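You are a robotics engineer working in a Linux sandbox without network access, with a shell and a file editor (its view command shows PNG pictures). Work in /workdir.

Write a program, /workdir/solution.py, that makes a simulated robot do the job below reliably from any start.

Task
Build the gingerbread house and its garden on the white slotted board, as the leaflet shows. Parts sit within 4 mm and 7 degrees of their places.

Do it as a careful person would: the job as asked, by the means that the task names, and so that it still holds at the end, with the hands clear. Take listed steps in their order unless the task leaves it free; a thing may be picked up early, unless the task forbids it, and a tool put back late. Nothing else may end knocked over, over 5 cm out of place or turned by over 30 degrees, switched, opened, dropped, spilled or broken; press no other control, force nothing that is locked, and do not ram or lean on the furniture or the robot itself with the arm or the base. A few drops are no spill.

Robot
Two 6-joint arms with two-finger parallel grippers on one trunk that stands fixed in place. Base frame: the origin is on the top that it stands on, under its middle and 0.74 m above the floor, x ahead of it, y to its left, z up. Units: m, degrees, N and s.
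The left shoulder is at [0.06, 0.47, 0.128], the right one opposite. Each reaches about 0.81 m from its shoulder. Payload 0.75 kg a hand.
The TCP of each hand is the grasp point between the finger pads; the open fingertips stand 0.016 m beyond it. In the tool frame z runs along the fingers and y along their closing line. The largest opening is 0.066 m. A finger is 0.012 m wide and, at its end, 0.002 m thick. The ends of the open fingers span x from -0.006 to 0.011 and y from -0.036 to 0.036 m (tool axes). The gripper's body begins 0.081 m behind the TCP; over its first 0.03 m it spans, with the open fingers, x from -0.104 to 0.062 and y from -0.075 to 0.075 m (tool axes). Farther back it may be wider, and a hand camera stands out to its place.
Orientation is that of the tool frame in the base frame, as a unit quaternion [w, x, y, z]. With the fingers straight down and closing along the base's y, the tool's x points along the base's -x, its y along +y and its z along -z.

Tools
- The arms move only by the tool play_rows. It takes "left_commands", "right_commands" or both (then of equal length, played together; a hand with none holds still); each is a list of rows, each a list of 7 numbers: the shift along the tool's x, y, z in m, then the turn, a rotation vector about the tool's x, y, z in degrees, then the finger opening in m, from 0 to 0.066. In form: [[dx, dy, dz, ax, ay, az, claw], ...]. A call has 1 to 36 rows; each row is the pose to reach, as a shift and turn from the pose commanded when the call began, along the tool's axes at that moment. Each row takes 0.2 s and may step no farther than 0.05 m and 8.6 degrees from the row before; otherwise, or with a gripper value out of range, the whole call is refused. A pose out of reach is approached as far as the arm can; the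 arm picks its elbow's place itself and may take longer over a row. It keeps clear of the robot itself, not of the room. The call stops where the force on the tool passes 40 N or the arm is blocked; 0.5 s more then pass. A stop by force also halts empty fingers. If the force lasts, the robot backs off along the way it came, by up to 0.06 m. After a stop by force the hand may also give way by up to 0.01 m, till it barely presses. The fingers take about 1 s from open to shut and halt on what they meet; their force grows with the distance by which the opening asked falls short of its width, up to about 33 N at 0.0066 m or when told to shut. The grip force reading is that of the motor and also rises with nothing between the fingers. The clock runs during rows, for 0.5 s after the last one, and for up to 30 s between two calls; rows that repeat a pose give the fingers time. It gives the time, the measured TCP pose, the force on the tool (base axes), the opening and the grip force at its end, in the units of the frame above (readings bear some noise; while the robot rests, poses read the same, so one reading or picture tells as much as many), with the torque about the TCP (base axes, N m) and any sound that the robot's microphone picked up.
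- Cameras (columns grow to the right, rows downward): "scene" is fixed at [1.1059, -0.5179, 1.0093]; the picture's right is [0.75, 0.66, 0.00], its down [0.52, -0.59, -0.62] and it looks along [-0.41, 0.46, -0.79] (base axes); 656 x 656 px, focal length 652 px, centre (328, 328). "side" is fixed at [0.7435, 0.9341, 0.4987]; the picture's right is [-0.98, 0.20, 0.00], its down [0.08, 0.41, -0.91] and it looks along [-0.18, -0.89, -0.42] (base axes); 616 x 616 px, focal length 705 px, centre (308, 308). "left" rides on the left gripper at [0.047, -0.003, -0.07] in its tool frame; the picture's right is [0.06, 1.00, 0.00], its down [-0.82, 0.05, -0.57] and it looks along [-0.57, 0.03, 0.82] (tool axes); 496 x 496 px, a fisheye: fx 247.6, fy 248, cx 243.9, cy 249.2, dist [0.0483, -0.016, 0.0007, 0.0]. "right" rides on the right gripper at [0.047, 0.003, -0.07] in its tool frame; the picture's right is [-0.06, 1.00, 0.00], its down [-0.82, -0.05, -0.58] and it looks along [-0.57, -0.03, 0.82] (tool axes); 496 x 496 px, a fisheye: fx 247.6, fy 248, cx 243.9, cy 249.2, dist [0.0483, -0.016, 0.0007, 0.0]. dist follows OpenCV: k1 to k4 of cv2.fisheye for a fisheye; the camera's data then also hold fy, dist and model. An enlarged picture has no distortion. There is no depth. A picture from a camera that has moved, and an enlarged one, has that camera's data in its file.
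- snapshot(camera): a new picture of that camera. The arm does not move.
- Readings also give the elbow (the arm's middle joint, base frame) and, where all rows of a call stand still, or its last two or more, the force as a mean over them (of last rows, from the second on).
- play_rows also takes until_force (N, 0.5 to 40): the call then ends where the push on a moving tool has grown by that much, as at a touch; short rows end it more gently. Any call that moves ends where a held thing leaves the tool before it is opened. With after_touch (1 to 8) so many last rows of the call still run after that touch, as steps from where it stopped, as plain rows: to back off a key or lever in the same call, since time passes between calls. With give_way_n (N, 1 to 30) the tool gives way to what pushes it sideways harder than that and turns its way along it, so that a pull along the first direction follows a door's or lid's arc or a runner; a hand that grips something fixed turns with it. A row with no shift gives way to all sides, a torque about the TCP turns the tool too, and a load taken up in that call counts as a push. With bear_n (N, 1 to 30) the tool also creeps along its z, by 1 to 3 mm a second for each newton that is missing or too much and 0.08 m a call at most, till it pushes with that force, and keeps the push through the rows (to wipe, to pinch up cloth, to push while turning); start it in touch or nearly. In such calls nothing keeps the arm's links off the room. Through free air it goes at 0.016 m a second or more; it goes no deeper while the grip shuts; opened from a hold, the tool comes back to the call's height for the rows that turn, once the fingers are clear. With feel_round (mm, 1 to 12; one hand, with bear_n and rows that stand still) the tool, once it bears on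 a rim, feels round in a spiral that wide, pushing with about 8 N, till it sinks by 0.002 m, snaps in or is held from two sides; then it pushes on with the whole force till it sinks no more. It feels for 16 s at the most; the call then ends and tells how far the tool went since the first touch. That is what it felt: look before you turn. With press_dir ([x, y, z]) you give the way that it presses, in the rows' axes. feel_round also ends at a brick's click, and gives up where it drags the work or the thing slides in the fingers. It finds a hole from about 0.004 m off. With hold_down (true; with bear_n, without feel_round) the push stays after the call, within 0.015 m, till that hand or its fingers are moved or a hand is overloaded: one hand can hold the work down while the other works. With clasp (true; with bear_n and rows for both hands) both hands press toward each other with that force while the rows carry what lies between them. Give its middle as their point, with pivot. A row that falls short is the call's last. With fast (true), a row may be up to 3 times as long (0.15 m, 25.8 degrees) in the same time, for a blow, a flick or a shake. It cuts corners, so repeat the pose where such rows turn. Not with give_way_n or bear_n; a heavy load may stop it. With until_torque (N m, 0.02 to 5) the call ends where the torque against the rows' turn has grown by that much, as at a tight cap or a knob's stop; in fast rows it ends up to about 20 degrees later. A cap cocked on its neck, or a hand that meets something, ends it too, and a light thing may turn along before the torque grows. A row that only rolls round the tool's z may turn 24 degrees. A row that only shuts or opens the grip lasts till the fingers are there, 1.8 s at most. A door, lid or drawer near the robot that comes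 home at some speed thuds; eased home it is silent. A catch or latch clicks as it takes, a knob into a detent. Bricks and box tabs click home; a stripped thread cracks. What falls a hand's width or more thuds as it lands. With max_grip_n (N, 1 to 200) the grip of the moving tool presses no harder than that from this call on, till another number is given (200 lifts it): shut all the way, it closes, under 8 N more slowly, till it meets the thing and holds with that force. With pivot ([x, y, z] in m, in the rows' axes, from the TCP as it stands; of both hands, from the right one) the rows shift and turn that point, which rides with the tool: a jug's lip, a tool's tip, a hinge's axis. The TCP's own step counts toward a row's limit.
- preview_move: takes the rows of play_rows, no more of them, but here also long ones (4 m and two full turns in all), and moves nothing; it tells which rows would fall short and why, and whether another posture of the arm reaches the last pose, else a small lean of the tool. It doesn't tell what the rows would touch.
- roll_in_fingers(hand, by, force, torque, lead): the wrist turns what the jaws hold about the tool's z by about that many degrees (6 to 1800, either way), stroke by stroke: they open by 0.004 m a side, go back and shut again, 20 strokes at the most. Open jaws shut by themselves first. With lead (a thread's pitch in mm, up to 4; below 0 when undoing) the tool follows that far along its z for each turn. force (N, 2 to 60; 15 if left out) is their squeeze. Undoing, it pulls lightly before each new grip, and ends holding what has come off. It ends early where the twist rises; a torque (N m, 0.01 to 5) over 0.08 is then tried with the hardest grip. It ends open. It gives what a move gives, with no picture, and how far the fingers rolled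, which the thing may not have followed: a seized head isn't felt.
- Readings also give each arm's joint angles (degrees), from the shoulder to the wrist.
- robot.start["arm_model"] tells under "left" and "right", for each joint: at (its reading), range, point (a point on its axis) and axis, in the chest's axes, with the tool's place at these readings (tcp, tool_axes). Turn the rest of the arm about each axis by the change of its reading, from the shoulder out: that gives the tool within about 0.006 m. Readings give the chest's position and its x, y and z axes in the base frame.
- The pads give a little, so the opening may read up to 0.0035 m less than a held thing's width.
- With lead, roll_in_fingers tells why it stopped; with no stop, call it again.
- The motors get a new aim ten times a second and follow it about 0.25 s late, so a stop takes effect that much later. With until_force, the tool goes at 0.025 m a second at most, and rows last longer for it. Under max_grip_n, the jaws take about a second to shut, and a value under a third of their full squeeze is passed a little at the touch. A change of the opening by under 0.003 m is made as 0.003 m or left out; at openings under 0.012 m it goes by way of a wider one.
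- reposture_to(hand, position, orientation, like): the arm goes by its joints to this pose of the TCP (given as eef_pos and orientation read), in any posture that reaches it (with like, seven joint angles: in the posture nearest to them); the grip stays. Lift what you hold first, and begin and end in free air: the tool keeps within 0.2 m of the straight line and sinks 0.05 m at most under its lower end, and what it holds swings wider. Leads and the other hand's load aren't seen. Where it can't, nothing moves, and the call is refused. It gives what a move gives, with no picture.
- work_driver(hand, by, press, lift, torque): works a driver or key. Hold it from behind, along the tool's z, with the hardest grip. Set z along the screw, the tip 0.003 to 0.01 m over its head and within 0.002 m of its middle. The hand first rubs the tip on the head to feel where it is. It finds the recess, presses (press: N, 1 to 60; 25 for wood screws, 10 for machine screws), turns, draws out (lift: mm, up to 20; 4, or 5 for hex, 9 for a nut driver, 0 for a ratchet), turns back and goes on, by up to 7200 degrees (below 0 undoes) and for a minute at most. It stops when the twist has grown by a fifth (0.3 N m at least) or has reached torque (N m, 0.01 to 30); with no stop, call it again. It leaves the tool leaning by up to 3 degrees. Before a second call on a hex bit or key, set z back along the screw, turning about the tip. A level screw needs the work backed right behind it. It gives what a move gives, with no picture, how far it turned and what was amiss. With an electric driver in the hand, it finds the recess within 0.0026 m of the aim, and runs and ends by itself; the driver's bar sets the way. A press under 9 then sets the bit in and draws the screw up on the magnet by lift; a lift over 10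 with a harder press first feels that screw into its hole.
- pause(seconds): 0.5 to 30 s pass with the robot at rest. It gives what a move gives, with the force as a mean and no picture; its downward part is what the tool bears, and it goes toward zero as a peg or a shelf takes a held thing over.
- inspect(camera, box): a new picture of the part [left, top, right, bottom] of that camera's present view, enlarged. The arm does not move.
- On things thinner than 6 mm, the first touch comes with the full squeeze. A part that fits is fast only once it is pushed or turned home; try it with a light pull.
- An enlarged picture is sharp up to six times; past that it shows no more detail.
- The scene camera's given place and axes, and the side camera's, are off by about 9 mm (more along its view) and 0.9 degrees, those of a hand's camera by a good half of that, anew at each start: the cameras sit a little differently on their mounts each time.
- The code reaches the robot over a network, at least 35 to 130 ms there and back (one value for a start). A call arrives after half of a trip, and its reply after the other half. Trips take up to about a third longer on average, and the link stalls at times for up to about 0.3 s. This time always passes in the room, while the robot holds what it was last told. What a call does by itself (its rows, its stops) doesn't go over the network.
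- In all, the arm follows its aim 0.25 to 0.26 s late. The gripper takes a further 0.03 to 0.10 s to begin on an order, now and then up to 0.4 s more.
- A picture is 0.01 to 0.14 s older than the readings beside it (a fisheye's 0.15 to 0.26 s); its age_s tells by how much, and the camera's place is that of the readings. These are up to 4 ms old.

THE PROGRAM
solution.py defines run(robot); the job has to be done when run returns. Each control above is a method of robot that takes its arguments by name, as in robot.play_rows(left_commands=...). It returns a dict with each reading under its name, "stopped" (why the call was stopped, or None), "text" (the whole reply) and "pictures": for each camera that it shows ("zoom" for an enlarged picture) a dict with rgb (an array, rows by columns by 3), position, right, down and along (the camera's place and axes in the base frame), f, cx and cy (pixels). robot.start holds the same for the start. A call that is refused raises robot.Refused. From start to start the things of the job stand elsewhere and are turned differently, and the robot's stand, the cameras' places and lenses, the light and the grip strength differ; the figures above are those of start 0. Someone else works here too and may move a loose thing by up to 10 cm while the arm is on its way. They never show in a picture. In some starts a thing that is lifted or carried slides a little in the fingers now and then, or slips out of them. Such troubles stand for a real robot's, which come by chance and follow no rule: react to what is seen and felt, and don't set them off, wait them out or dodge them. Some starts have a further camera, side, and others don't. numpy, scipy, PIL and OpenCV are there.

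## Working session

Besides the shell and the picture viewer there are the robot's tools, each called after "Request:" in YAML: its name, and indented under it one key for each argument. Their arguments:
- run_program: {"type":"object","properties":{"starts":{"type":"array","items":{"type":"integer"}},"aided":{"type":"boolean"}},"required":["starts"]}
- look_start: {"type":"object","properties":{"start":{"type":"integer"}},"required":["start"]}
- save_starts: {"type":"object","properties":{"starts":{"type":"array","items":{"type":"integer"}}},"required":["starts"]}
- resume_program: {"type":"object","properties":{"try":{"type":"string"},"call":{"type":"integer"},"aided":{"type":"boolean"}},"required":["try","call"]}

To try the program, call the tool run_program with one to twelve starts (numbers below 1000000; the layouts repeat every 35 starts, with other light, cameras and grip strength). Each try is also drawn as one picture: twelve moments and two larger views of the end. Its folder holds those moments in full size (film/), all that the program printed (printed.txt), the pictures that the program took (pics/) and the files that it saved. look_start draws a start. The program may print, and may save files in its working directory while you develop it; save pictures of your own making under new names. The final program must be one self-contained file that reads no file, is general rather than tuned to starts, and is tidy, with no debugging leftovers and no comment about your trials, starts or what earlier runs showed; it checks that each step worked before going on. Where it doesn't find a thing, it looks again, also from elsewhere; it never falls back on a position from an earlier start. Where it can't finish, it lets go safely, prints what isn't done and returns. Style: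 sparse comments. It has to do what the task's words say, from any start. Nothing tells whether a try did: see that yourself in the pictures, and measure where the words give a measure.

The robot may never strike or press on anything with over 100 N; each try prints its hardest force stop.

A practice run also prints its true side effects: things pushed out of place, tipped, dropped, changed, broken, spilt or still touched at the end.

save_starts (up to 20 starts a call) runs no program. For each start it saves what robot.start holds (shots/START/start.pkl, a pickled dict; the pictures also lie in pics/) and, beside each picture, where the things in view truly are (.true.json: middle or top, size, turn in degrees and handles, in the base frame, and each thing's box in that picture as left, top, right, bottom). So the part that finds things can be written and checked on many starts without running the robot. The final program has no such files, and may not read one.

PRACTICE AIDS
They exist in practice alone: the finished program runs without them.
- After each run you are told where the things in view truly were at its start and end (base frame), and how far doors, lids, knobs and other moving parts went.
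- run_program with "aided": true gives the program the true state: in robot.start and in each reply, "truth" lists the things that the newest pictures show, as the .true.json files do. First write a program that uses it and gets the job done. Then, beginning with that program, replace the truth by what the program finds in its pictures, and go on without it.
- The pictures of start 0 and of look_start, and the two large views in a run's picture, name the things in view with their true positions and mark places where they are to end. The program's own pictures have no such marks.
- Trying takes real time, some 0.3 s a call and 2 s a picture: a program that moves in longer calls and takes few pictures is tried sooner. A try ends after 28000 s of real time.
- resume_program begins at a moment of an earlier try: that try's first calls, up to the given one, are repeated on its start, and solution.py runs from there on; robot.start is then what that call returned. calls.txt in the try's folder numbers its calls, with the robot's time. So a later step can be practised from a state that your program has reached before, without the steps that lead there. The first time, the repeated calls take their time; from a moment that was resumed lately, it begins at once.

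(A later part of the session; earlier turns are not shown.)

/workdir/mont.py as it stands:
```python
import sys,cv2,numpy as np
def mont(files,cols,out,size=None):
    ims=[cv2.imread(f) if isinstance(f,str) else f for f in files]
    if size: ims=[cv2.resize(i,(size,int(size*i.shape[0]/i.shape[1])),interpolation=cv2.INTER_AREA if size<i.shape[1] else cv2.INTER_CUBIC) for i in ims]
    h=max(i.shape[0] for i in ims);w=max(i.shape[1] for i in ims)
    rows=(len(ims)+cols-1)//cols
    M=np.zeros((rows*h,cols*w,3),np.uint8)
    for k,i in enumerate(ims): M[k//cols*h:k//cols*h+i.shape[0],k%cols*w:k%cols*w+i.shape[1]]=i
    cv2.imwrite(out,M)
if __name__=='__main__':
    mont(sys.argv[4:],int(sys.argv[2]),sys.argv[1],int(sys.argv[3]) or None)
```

Request:
run_program:
  starts: [0]
  aided: true

```text
start 0: the program ran to its end; ended at 2 s after 10 calls; force stops 0; side effects: none; picture: runs/003_start0/film.png
truly, at the start (base frame, m): slotted house board middle [0.554, 0.058, 0.01], turned -12.0 degrees; gingerbread wall middle [0.519, -0.359, 0.041], turned 94.0 degrees; gingerbread wall middle [0.446, -0.189, 0.041], turned 94.0 degrees; gingerbread gable middle [0.508, -0.217, 0.056], turned 94.0 degrees; gingerbread gable middle [0.457, -0.331, 0.056], turned 94.0 degrees; chocolate door biscuit middle [0.579, -0.379, 0.034], turned 94.0 degrees; gingerbread roof middle [0.665, -0.349, 0.026], turned 78.0 degrees; gingerbread roof middle [0.638, -0.188, 0.026], turned 94.0 degrees; gingerbread ridge middle [0.565, -0.202, 0.026], turned 94.0 degrees; gingerbread chimney middle [0.579, -0.289, 0.031], turned -156.0 degrees; notched tree biscuit middle [0.402, 0.327, 0.047], turned 78.0 degrees; pointed tree biscuit middle [0.424, 0.435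, 0.047], turned 78.0 degrees; gingerbread man middle [0.519, 0.36, 0.038], turned 78.0 degrees; snowman biscuit middle [0.535, 0.438, 0.037], turned 78.0 degrees; gingerbread fence middle [0.555, 0.268, 0.027], turned 78.0 degrees; gingerbread fence middle [0.572, 0.349, 0.027], turned 78.0 degrees
truly, at the end (base frame, m): slotted house board middle [0.554, 0.058, 0.01], turned -12.0 degrees; gingerbread wall middle [0.519, -0.359, 0.041], turned 94.0 degrees; gingerbread wall middle [0.446, -0.189, 0.041], turned 94.0 degrees; gingerbread gable middle [0.508, -0.217, 0.056], turned 94.0 degrees; gingerbread gable middle [0.457, -0.331, 0.056], turned 94.0 degrees; chocolate door biscuit middle [0.579, -0.379, 0.034], turned 94.0 degrees; gingerbread roof middle [0.665, -0.349, 0.026], turned 78.0 degrees; gingerbread roof middle [0.638, -0.188, 0.026], turned 94.0 degrees; gingerbread ridge middle [0.565, -0.202, 0.026], turned 94.0 degrees; gingerbread chimney middle [0.579, -0.289, 0.031], turned -156.0 degrees; notched tree biscuit middle [0.402, 0.327, 0.047], turned 78.0 degrees; pointed tree biscuit middle [0.424, 0.435, 0.047], turned 78.0 degrees; gingerbread man middle [0.519, 0.36, 0.038], turned 78.0 degrees; snowman biscuit middle [0.535, 0.438, 0.037], turned 78.0 degrees; gingerbread fence middle [0.555, 0.268, 0.027], turned 78.0 degrees; gingerbread fence middle [0.572, 0.349, 0.027], turned 78.0 degrees
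 'rgb': (656, 656, 3)} 5.96 times; it has an f, cx and cy of its own
{'position': array([ 1.1059, -0.5179,  1.0093]), 'right': array([0.7474, 0.6643, 0.    ]), 'down': array([ 0.5225, -0.5879, -0.6175]), 'along': array([-0.4102,  0.4616, -0.7865]), 'f': 3886.8, 'cx': 1419.3, 'cy': 1180.8, 'age_s': 0.088, 'rgb': (656, 656, 3)} 5.96 times; it has an f, cx and cy of its own
{'position': array([ 1.1059, -0.5179,  1.0093]), 'right': array([0.7474, 0.6643, 0.    ]), 'down': array([ 0.5225, -0.5879, -0.6175]), 'along': array([-0.4102,  0.4616, -0.7865]), 'f': 3886.8, 'cx': 1121.2, 'cy': 1180.8, 'age_s': 0.067, 'rgb': (656, 656, 3)} 5.96 times; it has an f, cx and cy of its own
{'position': array([ 1.1059, -0.5179,  1.0093]), 'right': array([0.7474, 0.6643, 0.    ]), 'down': array([ 0.5225, -0.5879, -0.6175]), 'along': array([-0.4102,  0.4616, -0.7865]), 'f': 3886.8, 'cx': 1598.3, 'cy': 465.2, 'age_s': 0.073, 'rgb': (656, 656, 3)} 5.96 times; it has an f, cx and cy of its own
{'position': array([ 1.1059, -0.5179,  1.0093]), 'right': array([0.7474, 0.6643, 0.    ]), 'down': array([ 0.5225, -0.5879, -0.6175]), 'along': array([-0.4102,  0.4616, -0.7865]), 'f': 3886.8, 'cx': 1121.2, 'cy': 823.0, 'age_s': 0.099, 'rgb': (656, 656, 3)} 5.96 times; it has an f, cx and cy of its own
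{'position': array([ 1.1059, -0.5179,  1.0093]), 'right': array([0.7474, 0.6643, 0.    ]), 'down': array([ 0.5225, -0.5879, -0.6175]), 'along': array([-0.4102,  0.4616, -0.7865]), 'f': 2375.2, 'cx': 393.6, 'cy': 320.7, 'age_s': 0.125, 'rgb': (656, 656, 3)} 3.64 times; it has an f, cx and cy of its own
{'position': array([0.7435, 0.9341, 0.4987]), 'right': array([-0.9803,  0.1977,  0.    ]), 'down': array([ 0.0829,  0.4109, -0.9079]), 'along': array([-0.1795, -0.89  , -0.4192]), 'f': 1670.3, 'cx': -113.7, 'cy': 445.4, 'age_s': 0.125, 'rgb': (616, 616, 3)} 2.37 times; it has an f, cx and cy of its own
{'position': array([0.7435, 0.9341, 0.4987]), 'right': array([-0.9803,  0.1977,  0.    ]), 'down': array([ 0.0829,  0.4109, -0.9079]), 'along': array([-0.1795, -0.89  , -0.4192]), 'f': 3947.9, 'cx': -907.2, 'cy': 212.8, 'age_s': 0.084, 'rgb': (616, 616, 3)} 5.60 times; it has an f, cx and cy of its own
{'position': array([0.7435, 0.9341, 0.4987]), 'right': array([-0.9803,  0.1977,  0.    ]), 'down': array([ 0.0829,  0.4109, -0.9079]), 'along': array([-0.1795, -0.89  , -0.4192]), 'f': 1974.0, 'cx': 302.4, 'cy': 162.4, 'age_s': 0.11, 'rgb': (616, 616, 3)} 2.80 times; it has an f, cx and cy of its own
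```

```bash
cd /workdir; ls -R runs/003_start0 | head -60; head -c 1500 runs/003_start0/printed.txt; cat runs/003_start0/calls.txt; ls runs/003_start0/pics/*.png | head -20
```

```text
runs/003_start0:
calls.txt
film
film.png
pics
printed.txt
solution.py

runs/003_start0/film:
00_0s.png
01_0s.png
02_0s.png
03_0s.png
04_0s.png
05_0s.png
06_2s.png
07_2s.png
08_2s.png
09_2s.png
10_2s.png
11_2s.png

runs/003_start0/pics:
000_left.json
000_left.png
000_right.json
000_right.png
000_scene.json
000_scene.png
000_side.json
000_side.png
001_zoom.json
001_zoom.png
002_zoom.json
002_zoom.png
003_zoom.json
003_zoom.png
004_zoom.json
004_zoom.png
005_zoom.json
005_zoom.png
006_zoom.json
006_zoom.png
007_zoom.json
007_zoom.png
008_zoom.json
008_zoom.png
009_zoom.json
009_zoom.png
010_zoom.json
010_zoom.png
['Refused', 'start']
dict_keys(['stopped', 'text', 't', 'left_eef_pos', 'left_orientation', 'left_wrist_force', 'left_moment', 'left_grip_width', 'left_grasp_force', 'left_joint angles', 'left_elbow', 'right_eef_pos', 'right_orientation', 'right_wrist_force', 'right_moment', 'right_grip_width', 'right_grasp_force', 'right_joint angles', 'right_elbow', 'chest position', 'chest axes', 'truth', 'pictures', 'arm_model'])
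{'name': 'slotted house board', 'centre': [0.554, 0.058, 0.01], 'size': [0.27, 0.2, 0.02], 'yaw': -12.0, 'tilt': 0, 'foot_top_z': [0.0, 0.02]}
{'name': 'gingerbread wall', 'centre': [0.519, -0.359, 0.041], 'size': [0.08, 0.008, 0.072], 'yaw': 94.0, 'tilt': 0, 'foot_top_z': [0.005, 0.077]}
{'name': 'gingerbread wall', 'centre': [0.446, -0.189, 0.041], 'size': [0.08, 0.008, 0.072], 'yaw': 94.0, 'tilt': 0, 'foot_top_z': [0.005, 0.077]}
{'name': 'gingerbread gable', 'centre': [0.508, -0.217, 0.056], 'size': [0.129, 0.008, 0.103], 'yaw': 94.0, 'tilt': 0, 'foot_top_z': [0.005, 0.108]}
{'name': 'gingerbread gable', 'centre': [0.457, -0.331, 0.056], 'size': [0.129, 0.008, 0.103], 'yaw': 94.0, 'tilt': 0, 'foot_top_z': [0.005, 0.108]}
{'name': 'chocolate door biscuit', 'centre': [0.579, -0.379, 0.034], 'size': [0.028, 0.008, 0.058], 'yaw': 94.0, 'tilt': 0, 'foot_top_z': [0.005, 0.063]}
{'name': 'gingerbread roof', 'centre': [0.665, -0.349, 0.026], 'size': [0.118, 0.063, 0.024], 'yaw': 78.0, 'tilt': 0, 'foot_top_z': [0.014, 0.038]}
{'name': 'gingerbread roof', 'centre': [0.1 0.1 s inspect
2 0.3 s inspect
3 0.5 s inspect
4 0.6 s inspect
5 0.8 s inspect
6 0.9 s inspect
7 1.1 s inspect
8 1.3 s inspect
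9 1.5 s inspect
10 1.6 s inspect
runs/003_start0/pics/000_left.png
runs/003_start0/pics/000_right.png
runs/003_start0/pics/000_scene.png
runs/003_start0/pics/000_side.png
runs/003_start0/pics/001_zoom.png
runs/003_start0/pics/002_zoom.png
runs/003_start0/pics/003_zoom.png
runs/003_start0/pics/004_zoom.png
runs/003_start0/pics/005_zoom.png
runs/003_start0/pics/006_zoom.png
runs/003_start0/pics/007_zoom.png
runs/003_start0/pics/008_zoom.png
runs/003_start0/pics/009_zoom.png
runs/003_start0/pics/010_zoom.png
```

```bash
cd /workdir; P=runs/003_start0/pics; python3 mont.py v/a.png 3 0 $P/00{1,2,3,4,5,6}_zoom.png;  python3 mont.py v/b.png 2 0 $P/0{07,08,09,10}_zoom.png
```

```text
(no output)
```

View /workdir/v/a.png

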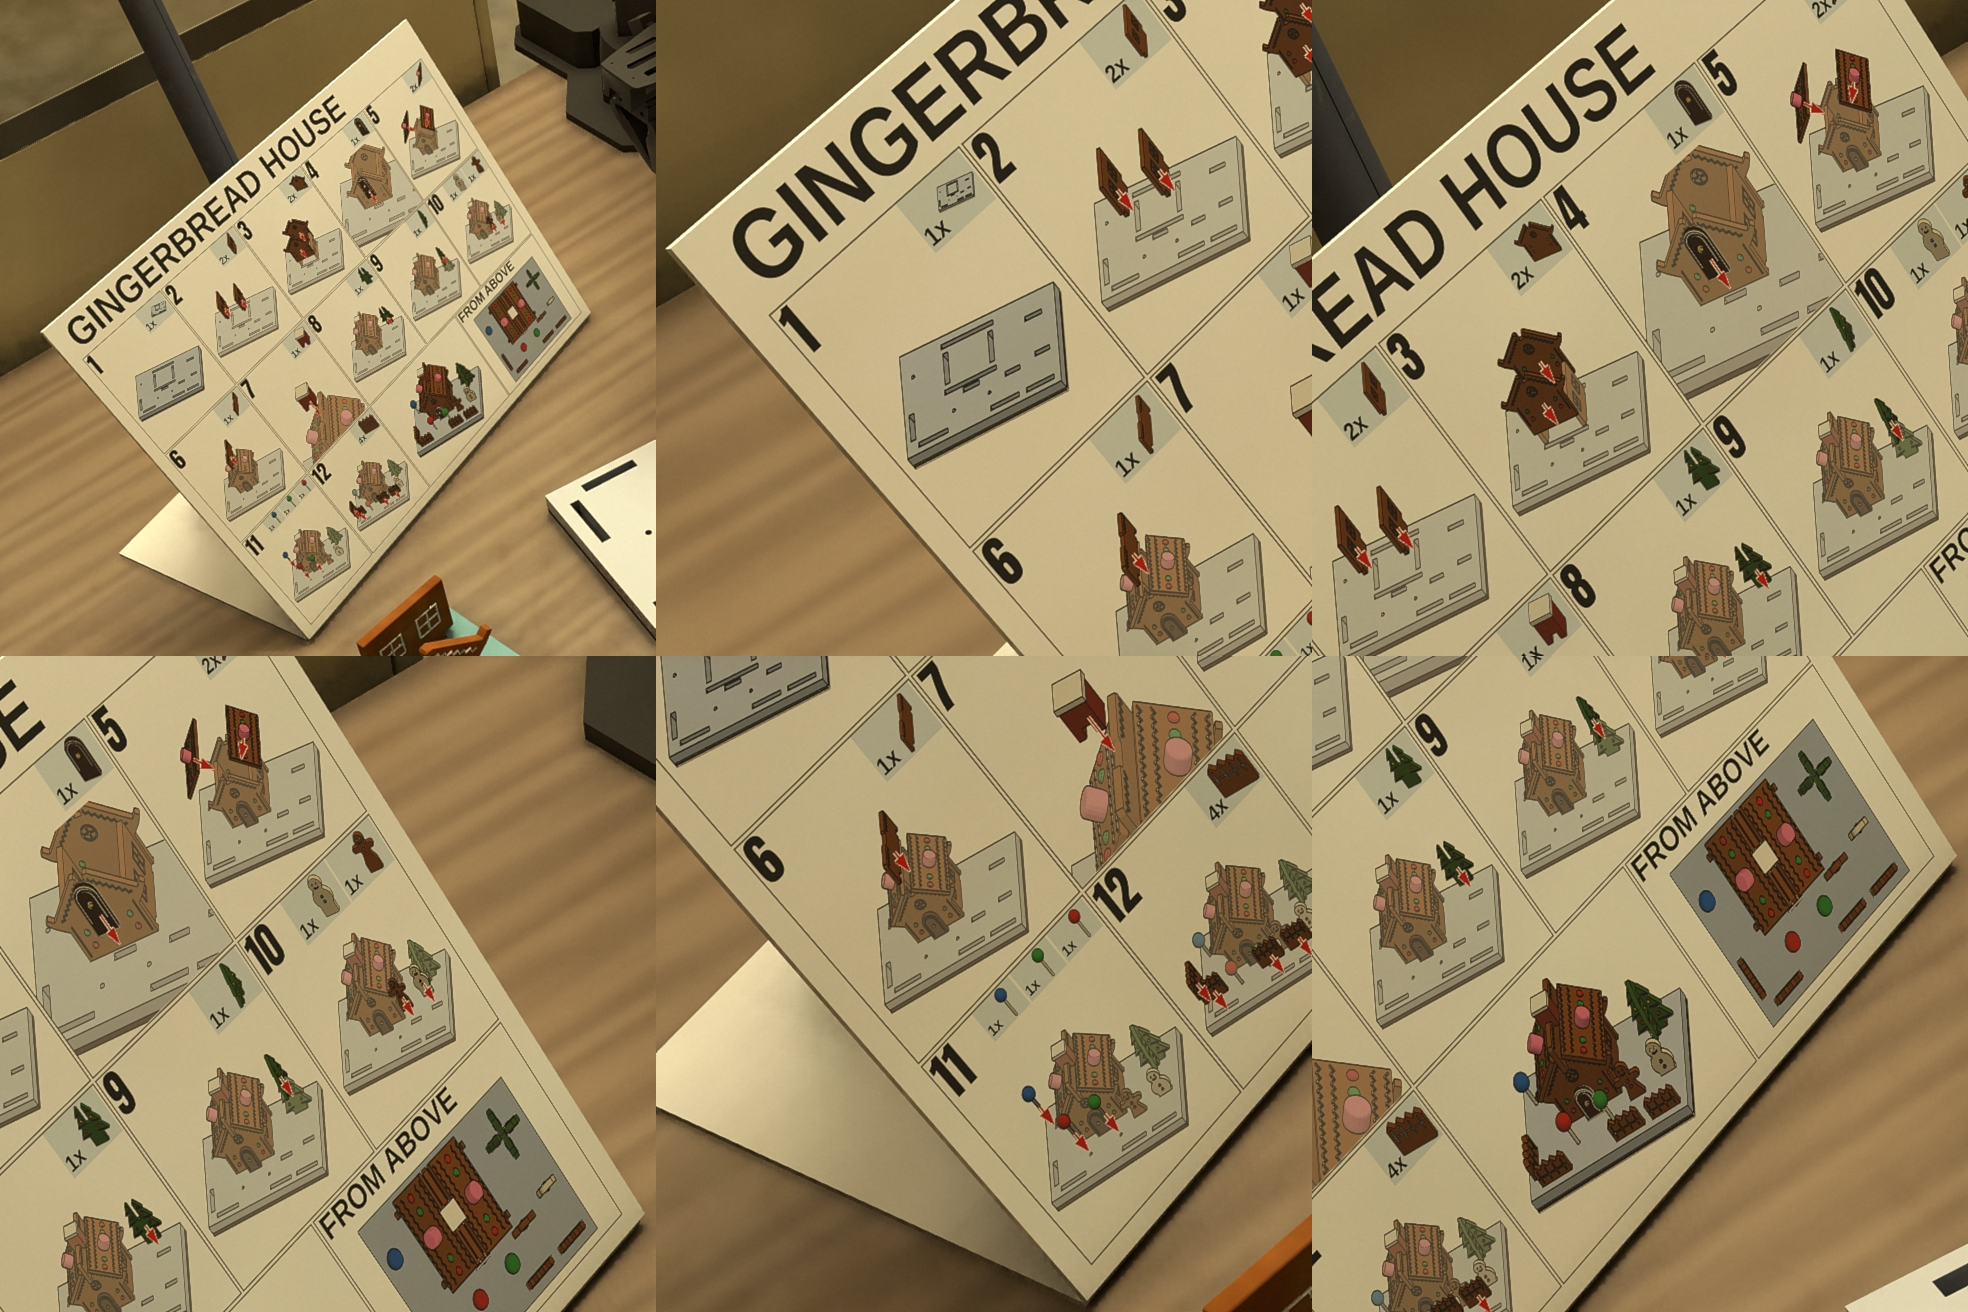

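View /workdir/v/b.png

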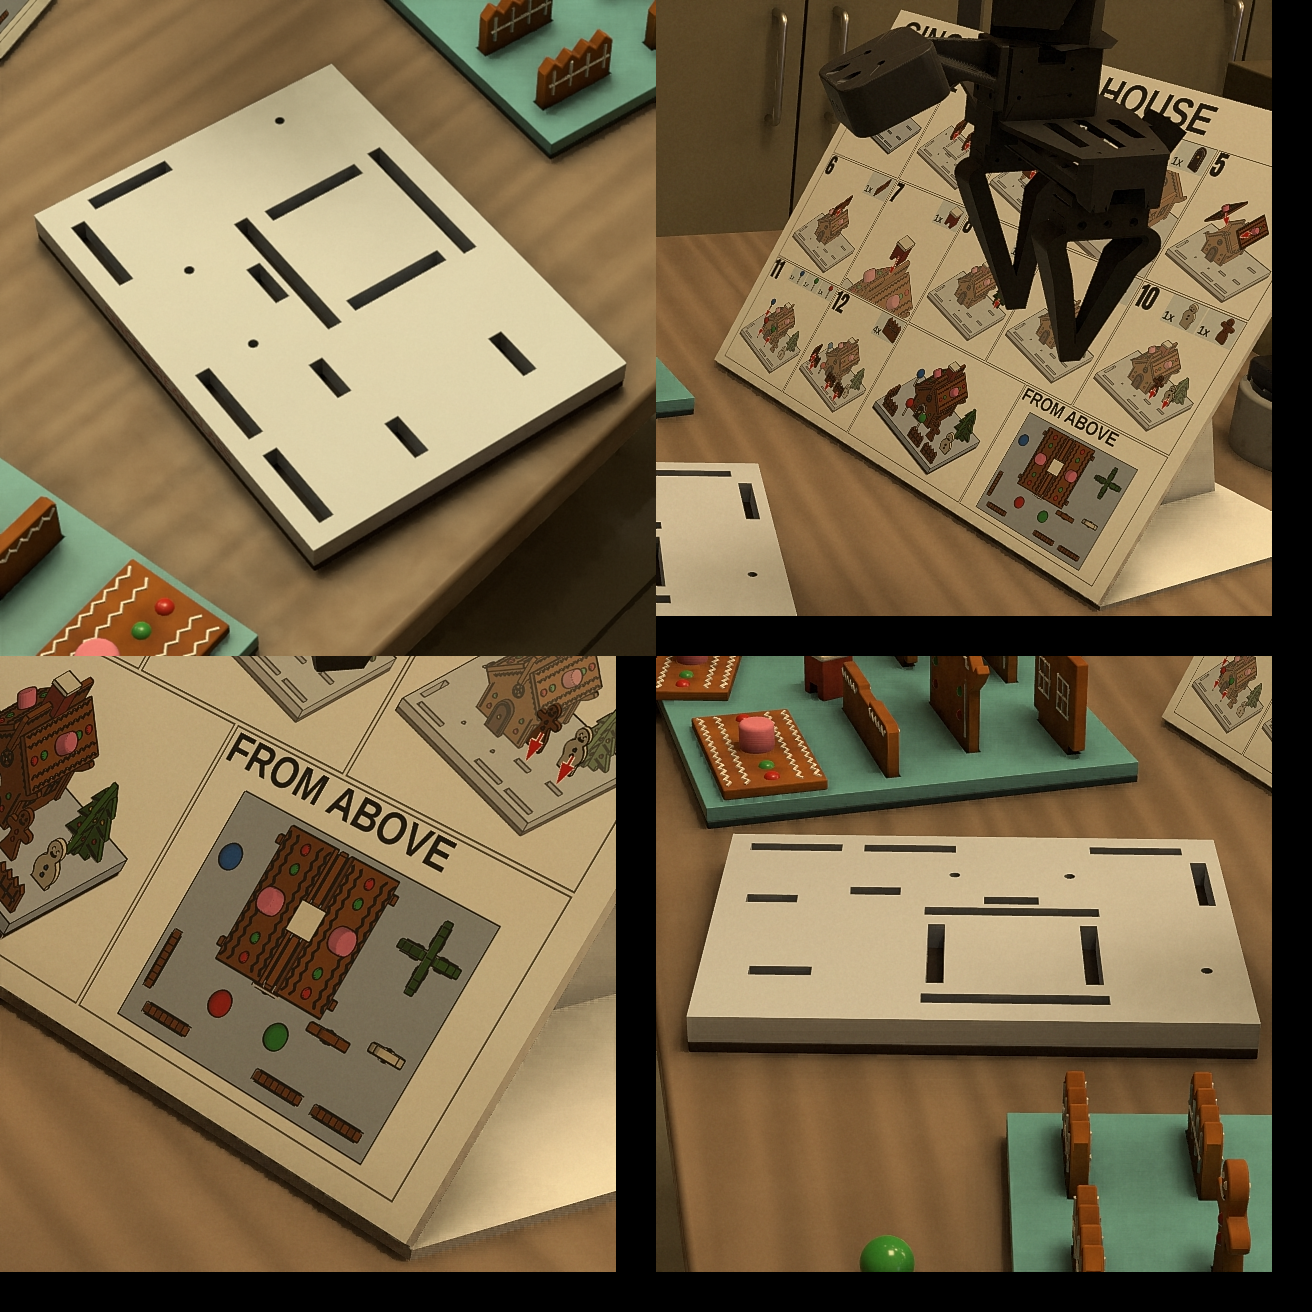

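View /workdir/runs/003_start0/film.png

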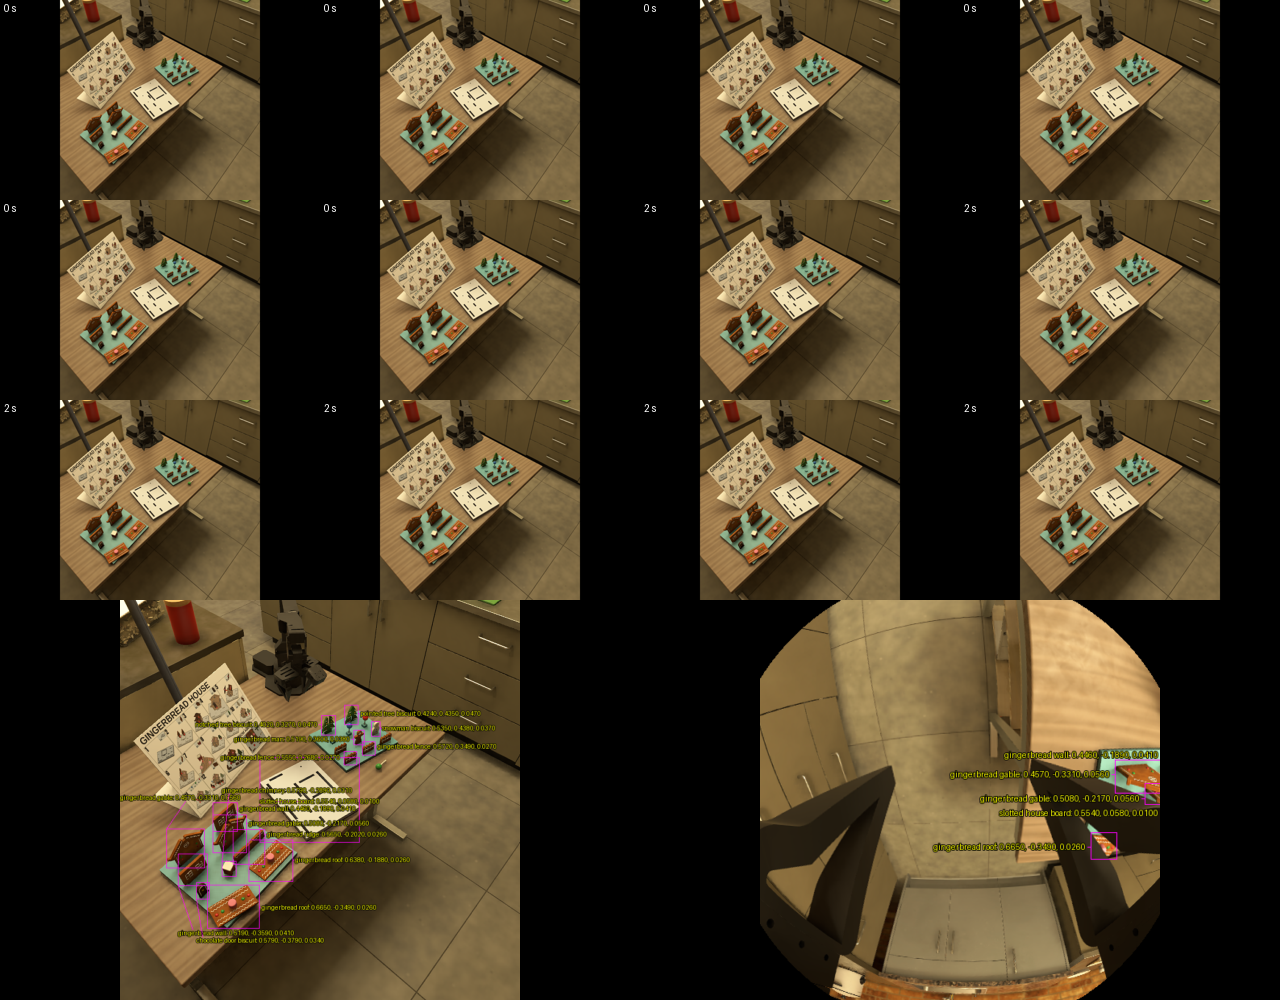

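```bash
cd /workdir; cat > rect.py <<'E'
import cv2,numpy as np,json
P='runs/003_start0/pics/'
im=cv2.imread(P+'007_zoom.png'); c=json.load(open(P+'007_zoom.json'))
# corners in board frame (x right, y back)
px=np.float32([[34,214],[314,552],[627,365],[332,64]])
W=np.float32([[-135,-100],[135,-100],[135,100],[-135,100]])
S=4
def topx(W): return np.float32([[(x+140)*S,(105-y)*S] for x,y in W])
H=cv2.getPerspectiveTransform(px,topx(W))
o=cv2.warpPerspective(im,H,(280*S,210*S),flags=cv2.INTER_CUBIC)
g=o[...,1].astype(float)
m=(g<140).astype(np.uint8); m[:7*S]=0;m[-7*S:]=0;m[:,:7*S]=0;m[:,-7*S:]=0
n,l,st,ce=cv2.connectedComponentsWithStats(m)
for i in range(1,n):
    if st[i,4]>100:
        ys,xs=np.nonzero(l==i)
        print(np.round([ce[i,0]/S-140,105-ce[i,1]/S],1), np.round([xs.std()*12**.5/S,ys.std()*12**.5/S],1), st[i,2:4]/S)
cv2.imwrite('v/a.png',o)
E
python3 rect.py
```

```text
[-21.2  80.1] [90.6  8.7] [90.5  9. ]
[-59.8  35. ] [ 8.7 60.8] [ 9. 61.]
[18. 35.] [ 8.6 60.7] [ 8.75 61.  ]
[93.6 55.4] [30.5  8.5] [30.75  9.  ]
[-115.6   49.8] [5.2 5.1] [6.   5.75]
[-20.8 -10.1] [90.6  8.6] [90.25  9.  ]
[104.9 -21.8] [26.5  8.6] [26.75  8.75]
[-20.7 -22.7] [28.5  8.6] [28.75  9.  ]
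[-123.1  -45.4] [ 8.5 50.6] [ 9.   50.75]
[ 51.1 -32. ] [26.5  8.7] [26.75  8.75]
[-52.4 -52.3] [4.8 4.9] [5.5  5.75]
[  9.3 -52.1] [4.8 4.9] [5.5 5.5]
[ 34.4 -84. ] [50.2  8.7] [50.5   8.75]
[ 96.9 -83.9] [50.5  8.6] [50.75  9.  ]
[-90.  -84.4] [50.3  8.5] [50.5   8.75]
```

```bash
cd /workdir
cat > solution.py <<'E'
import numpy as np, cv2, time
from scipy.spatial.transform import Rotation as Rot
def pose(r,h):
    q=r[h+'_orientation']; T=np.eye(4); T[:3,:3]=Rot.from_quat([q[1],q[2],q[3],q[0]]).as_matrix(); T[:3,3]=r[h+'_eef_pos']; return T
def run(robot):
    st=robot.start
    cmd={h:pose(st,h) for h in ('left','right')}
    def go(h,p,R,g,n=None,**k):
        T=cmd[h]; d=T[:3,:3].T@(np.array(p)-T[:3,3]); rv=Rot.from_matrix(T[:3,:3].T@R).as_rotvec(degrees=True)
        n=n or int(max(np.linalg.norm(d)/0.03,np.linalg.norm(rv)/7))+1
        rows=[[*(d*(i+1)/n),*(rv*(i+1)/n),g] for i in range(n)]
        t=time.time()
        r=robot.play_rows(**{h+'_commands':[[float(x) for x in q] for q in rows]},**k)
        T=np.eye(4);T[:3,:3]=R;T[:3,3]=p;cmd[h]=T
        M=pose(r,h)
        print('go',round(time.time()-t,2),r['t'],list(r['pictures']) if 'pictures' in r else None,np.round((M[:3,3]-T[:3,3])*1000,1),np.round(Rot.from_matrix(M[:3,:3]@R.T).as_rotvec(degrees=True),2),r[h+'_wrist_force'],r[h+'_grip_width'],r[h+'_grasp_force'],r['stopped'])
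        return r
    D=np.diag([-1.,1,-1])
    def Rz(a): return Rot.from_euler('z',a,degrees=True).as_matrix()
    r=go('right',[0.5,-0.36,0.2],Rz(94)@D,0.03)
    print(r['text'])
    r=go('right',[0.519,-0.359,0.13],Rz(94)@D,0.03)
    for i in range(4): r=go('right',[0.519+0.001*(i+1),-0.359,0.13],Rz(94)@D,0.03)
    for i in range(4): r=go('right',[0.523-0.001*(i+1),-0.359,0.13],Rz(94)@D,0.03)
    for i in range(3): r=go('right',[0.519,-0.359+0.001*(i+1),0.13],Rz(94)@D,0.03)
    for i in range(3): r=go('right',[0.519,-0.356-0.001*(i+1),0.13],Rz(94)@D,0.03)
    t=time.time(); r=robot.snapshot(camera='right'); print('snap',time.time()-t,r['text'],r.keys())
    t=time.time(); r=robot.inspect(camera='right',box=[148,130,348,330]); print('insp',time.time()-t,r['text'],{k:v for k,v in r['pictures']['zoom'].items() if k!='rgb'})
    t=time.time(); r=robot.preview_move(right_commands=[[0.3,-0.2,0,0,0,0,0.03]]); print('prev',time.time()-t,r['text'],r.keys())
    t=time.time(); r=robot.pause(seconds=1); print('pause',time.time()-t,r['text'],r.keys())
E
```

```text
(no output)
```

Request:
run_program:
  starts: [0]

```text
start 0: the program ran to its end; ended at 19 s after 20 calls; force stops 0; side effects: none; picture: runs/004_start0/film.png
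truly, at the start (base frame, m): slotted house board middle [0.554, 0.058, 0.01], turned -12.0 degrees; gingerbread wall middle [0.519, -0.359, 0.041], turned 94.0 degrees; gingerbread wall middle [0.446, -0.189, 0.041], turned 94.0 degrees; gingerbread gable middle [0.508, -0.217, 0.056], turned 94.0 degrees; gingerbread gable middle [0.457, -0.331, 0.056], turned 94.0 degrees; chocolate door biscuit middle [0.579, -0.379, 0.034], turned 94.0 degrees; gingerbread roof middle [0.665, -0.349, 0.026], turned 78.0 degrees; gingerbread roof middle [0.638, -0.188, 0.026], turned 94.0 degrees; gingerbread ridge middle [0.565, -0.202, 0.026], turned 94.0 degrees; gingerbread chimney middle [0.579, -0.289, 0.031], turned -156.0 degrees; notched tree biscuit middle [0.402, 0.327, 0.047], turned 78.0 degrees; pointed tree biscuit middle [0.424, 0.435, 0.047], turned 78.0 degrees; gingerbread man middle [0.519, 0.36, 0.038], turned 78.0 degrees; snowman biscuit middle [0.535, 0.438, 0.037], turned 78.0 degrees; gingerbread fence middle [0.555, 0.268, 0.027], turned 78.0 degrees; gingerbread fence middle [0.572, 0.349, 0.027], turned 78.0 degrees
truly, at the end (base frame, m): slotted house board middle [0.554, 0.058, 0.01], turned -12.0 degrees; gingerbread wall middle [0.519, -0.359, 0.041], turned 94.0 degrees; gingerbread wall middle [0.446, -0.189, 0.041], turned 94.0 degrees; gingerbread gable middle [0.508, -0.217, 0.056], turned 94.0 degrees; gingerbread gable middle [0.457, -0.331, 0.056], turned 94.0 degrees; chocolate door biscuit middle [0.579, -0.379, 0.034], turned 94.0 degrees; gingerbread roof middle [0.665, -0.349, 0.026], turned 78.0 degrees; gingerbread roof middle [0.638, -0.188, 0.026], turned 94.0 degrees; gingerbread ridge middle [0.565, -0.202, 0.026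], turned 94.0 degrees; gingerbread chimney middle [0.579, -0.289, 0.031], turned -156.0 degrees; notched tree biscuit middle [0.402, 0.327, 0.047], turned 78.0 degrees; pointed tree biscuit middle [0.424, 0.435, 0.047], turned 78.0 degrees; gingerbread man middle [0.519, 0.36, 0.038], turned 78.0 degrees; snowman biscuit middle [0.535, 0.438, 0.037], turned 78.0 degrees; gingerbread fence middle [0.555, 0.268, 0.027], turned 78.0 degrees; gingerbread fence middle [0.572, 0.349, 0.027], turned 78.0 degrees
-0.03] [5.7, 1.1, 1.8] 0.0299 0.0 None
go 1.13 11.6 [] [ 1.1 -0.3 -4.7] [-0.82  0.3  -0.03] [5.9, 3.0, 0.4] 0.0299 0.1 None
go 0.97 12.5 [] [ 1.  -1.4 -4.8] [-0.82  0.3  -0.03] [6.1, 1.7, 2.7] 0.0299 0.1 None
go 0.81 13.3 [] [ 0.9 -2.4 -4.8] [-0.82  0.3  -0.03] [3.6, 1.1, -0.4] 0.0299 0.0 None
go 0.75 14.2 [] [ 0.8 -3.3 -4.8] [-0.82  0.3  -0.03] [0.9, 0.4, 0.4] 0.0299 0.0 None
go 0.78 15.0 [] [ 0.8 -2.3 -4.8] [-0.82  0.3   0.13] [1.3, 0.0, 0.0] 0.0299 0.1 None
go 0.77 15.9 [] [ 0.8 -1.3 -4.8] [-0.82  0.3   0.13] [3.7, 0.9, 1.3] 0.0299 0.1 None
go 1.2 16.7 [] [ 0.7 -0.3 -4.8] [-0.82  0.3   0.13] [4.1, 0.8, 0.4] 0.0299 0.1 None
snap 1.482882022857666 taken dict_keys(['stopped', 'text', 'taken', 'pictures'])
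insp 1.071106195449829 2.19 times; it has an f, cx and cy of its own {'position': array([ 0.5215, -0.4056,  0.1964]), 'right': array([-0.9999, -0.0096,  0.0062]), 'down': array([-0.0044,  0.8265,  0.5628]), 'along': array([-0.0105,  0.5628, -0.8265]), 'f': 542.4, 'cx': 236.6, 'cy': 299.6, 'age_s': 0.218}
prev 0.2757911682128906 right hand would fall short: row 1 (row 1: the arm is stretched; short by 0.179 m and 0.0 degrees; no clear posture reaches the last pose from here) dict_keys(['stopped', 'text', 'right hand would fall short', 'pictures'])
pause 1.4449799060821533 t: 18.8
left_eef_pos: [0.3505, 0.2275, 0.2145]
left_orientation: [-0.011, 0.001, 1.0, 0.008]
left_wrist_force: [0.0, 1.0, 0.0]
left_mean force: [-0.85, 0.52, -0.18]
left_moment: [0.03, -0.03, 0.03]
left_grip_width: 0.066
left_grasp_force: 0.1
left_joint angles: [39.8, 4.7, 0.0, 86.8, 0.1, 90.0, 39.7]
left_elbow: [0.1241, 0.4159, 0.4219]
right_eef_pos: [0.5196, -0.3594, 0.1251]
right_orientation: [0.007, 0.732, -0.681, 0.003]
right_wrist_force: [4.0, 0.7, -0.4]
right_mean force: [3.66, 1.27, 0.36]
right_moment: [-0.05, -0.05, -0.03]
right_grip_width: 0.0299
right_grasp_force: 0.1
right_joint angles: [13.9, 24.6, 0.0, 75.2, -0.8, 80.8, -80.1]
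right_elbow: [0.234, -0.427, 0.376]
chest position: [0.0001, -0.0001, 0.128]
chest axes: [[1.0, 0.0, 0.0], [0.0, 1.0, 0.0], [0.0, 0.0, 1.0]] dict_keys(['stopped', 'text', 't', 'left_eef_pos', 'left_orientation', 'left_wrist_force', 'left_mean force', 'left_moment', 'left_grip_width', 'left_grasp_force', 'left_joint angles', 'left_elbow', 'right_eef_pos', 'right_orientation', 'right_wrist_force', 'right_mean force', 'right_moment', 'right_grip_width', 'right_grasp_force', 'right_joint angles', 'right_elbow', 'chest position', 'chest axes', 'pictures'])
```

```bash
cd /workdir; d=$(ls -d runs/* | tail -1); cat $d/printed.txt; ls $d/pics/*.png
```

```text
go 2.35 3.6 [] [-2.3 -1.5 -3.6] [-0.99  0.45 -0.27] [-7.7, -2.9, -3.4] 0.0299 0.2 None
t: 3.6
left_eef_pos: [0.3502, 0.2276, 0.2144]
left_orientation: [-0.01, 0.001, 1.0, 0.008]
left_wrist_force: [-1.0, 1.8, -0.3]
left_moment: [-0.01, -0.09, 0.01]
left_grip_width: 0.066
left_grasp_force: 0.1
left_joint angles: [39.8, 4.6, 0.0, 86.9, 0.1, 89.9, 39.7]
left_elbow: [0.1241, 0.4171, 0.4222]
right_eef_pos: [0.4977, -0.3615, 0.1964]
right_orientation: [0.009, 0.73, -0.684, 0.003]
right_wrist_force: [-7.7, -2.9, -3.4]
right_moment: [-0.09, 0.06, -0.09]
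right_grip_width: 0.0299
right_grasp_force: 0.2
right_joint angles: [14.3, 18.8, 0.0, 70.5, -0.8, 91.4, -79.4]
right_elbow: [0.2079, -0.432, 0.393]
right joints allow a turn about the tool's z of: [250.0, -90.0]
chest position: [0.0001, -0.0001, 0.128]
chest axes: [[1.0, 0.0, 0.0], [0.0, 1.0, 0.0], [0.0, 0.0, 1.0]]
go 1.13 4.8 [] [1.  0.4 3.1] [-0.71 -0.43 -0.03] [1.0, 0.6, 2.8] 0.0299 0.0 None
go 0.92 5.7 [] [0.2 0.5 2.2] [-0.63 -0.51 -0.03] [1.0, 1.4, 3.1] 0.0299 0.0 None
go 1.24 6.5 [] [-0.9  0.3 -0.5] [-0.72 -0.27 -0.03] [-3.9, -0.7, 0.9] 0.0299 0.1 None
go 0.84 7.4 [] [-2.2  0.2 -1.7] [-0.81 -0.03 -0.03] [-7.9, -1.1, -1.2] 0.0299 0.0 None
go 0.84 8.2 [] [-2.7 -0.2 -2.6] [-0.82  0.3  -0.03] [-9.2, -2.2, -1.8] 0.0299 0.0 None
go 0.86 9.1 [] [-1.5 -0.2 -2.5] [-0.82  0.3  -0.03] [-1.1, 0.3, -0.2] 0.0299 0.0 None
go 0.87 9.9 [] [-0.4 -0.2 -2.5] [-0.82  0.3  -0.03] [-0.7, 0.4, 1.2] 0.0299 0.1 None
go 0.82 10.8 [] [ 1.1 -0.1 -2.7] [-0.82  0.13 -0.03] [5.7, 1.1, 1.8] 0.0299 0.0 None
go 1.13 11.6 [] [ 1.1 -0.3 -4.7] [-0.82  0.3  -0.03] [5.9, 3.0, 0.4] 0.0299 0.1 None
go 0.97 12.5 [] [ 1.  -1.4 -4.8] [-0.82  0.3  -0.03] [6.1, 1.7, 2.7] 0.0299 0.1 None
go 0.81 13.3 [] [ 0.9 -2.4 -4.8] [-0.82  0.3  -0.03] [3.6, 1.1, -0.4] 0.0299 0.0 None
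go 0.75 14.2 [] [ 0.8 -3.3 -4.8] [-0.82  0.3  -0.03] [0.9, 0.4, 0.4] 0.0299 0.0 None
go 0.78 15.0 [] [ 0.8 -2.3 -4.8] [-0.82  0.3   0.13] [1.3, 0.0, 0.0] 0.0299 0.1 None
go 0.77 15.9 [] [ 0.8 -1.3 -4.8] [-0.82  0.3   0.13] [3.7, 0.9, 1.3] 0.0299 0.1 None
go 1.2 16.7 [] [ 0.7 -0.3 -4.8] [-0.82  0.3   0.13] [4.1, 0.8, 0.4] 0.0299 0.1 None
snap 1.482882022857666 taken dict_keys(['stopped', 'text', 'taken', 'pictures'])
insp 1.071106195449829 2.19 times; it has an f, cx and cy of its own {'position': array([ 0.5215, -0.4056,  0.1964]), 'right': array([-0.9999, -0.0096,  0.0062]), 'down': array([-0.0044,  0.8265,  0.5628]), 'along': array([-0.0105,  0.5628, -0.8265]), 'f': 542.4, 'cx': 236.6, 'cy': 299.6, 'age_s': 0.218}
prev 0.2757911682128906 right hand would fall short: row 1 (row 1: the arm is stretched; short by 0.179 m and 0.0 degrees; no clear posture reaches the last pose from here) dict_keys(['stopped', 'text', 'right hand would fall short', 'pictures'])
pause 1.4449799060821533 t: 18.8
left_eef_pos: [0.3505, 0.2275, 0.2145]
left_orientation: [-0.011, 0.001, 1.0, 0.008]
left_wrist_force: [0.0, 1.0, 0.0]
left_mean force: [-0.85, 0.52, -0.18]
left_moment: [0.03, -0.03, 0.03]
left_grip_width: 0.066
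left_grasp_force: 0.1
left_joint angles: [39.8, 4.7, 0.0, 86.8, 0.1, 90.0, 39.7]
left_elbow: [0.1241, 0.4159, 0.4219]
right_eef_pos: [0.5196, -0.3594, 0.1251]
right_orientation: [0.007, 0.732, -0.681, 0.003]
right_wrist_force: [4.0, 0.7, -0.4]
right_mean force: [3.66, 1.27, 0.36]
right_moment: [-0.05, -0.05, -0.03]
right_grip_width: 0.0299
right_grasp_force: 0.1
right_joint angles: [13.9, 24.6, 0.0, 75.2, -0.8, 80.8, -80.1]
right_elbow: [0.234, -0.427, 0.376]
chest position: [0.0001, -0.0001, 0.128]
chest axes: [[1.0, 0.0, 0.0], [0.0, 1.0, 0.0], [0.0, 0.0, 1.0]] dict_keys(['stopped', 'text', 't', 'left_eef_pos', 'left_orientation', 'left_wrist_force', 'left_mean force', 'left_moment', 'left_grip_width', 'left_grasp_force', 'left_joint angles', 'left_elbow', 'right_eef_pos', 'right_orientation', 'right_wrist_force', 'right_mean force', 'right_moment', 'right_grip_width', 'right_grasp_force', 'right_joint angles', 'right_elbow', 'chest position', 'chest axes', 'pictures'])
runs/004_start0/pics/000_left.png
runs/004_start0/pics/000_right.png
runs/004_start0/pics/000_scene.png
runs/004_start0/pics/000_side.png
runs/004_start0/pics/020_right.png
runs/004_start0/pics/021_zoom.png
```

```bash
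cd /workdir; P=runs/004_start0/pics; python3 mont.py v/a.png 2 700 $P/020_right.png $P/021_zoom.png
```

```text
(no output)
```

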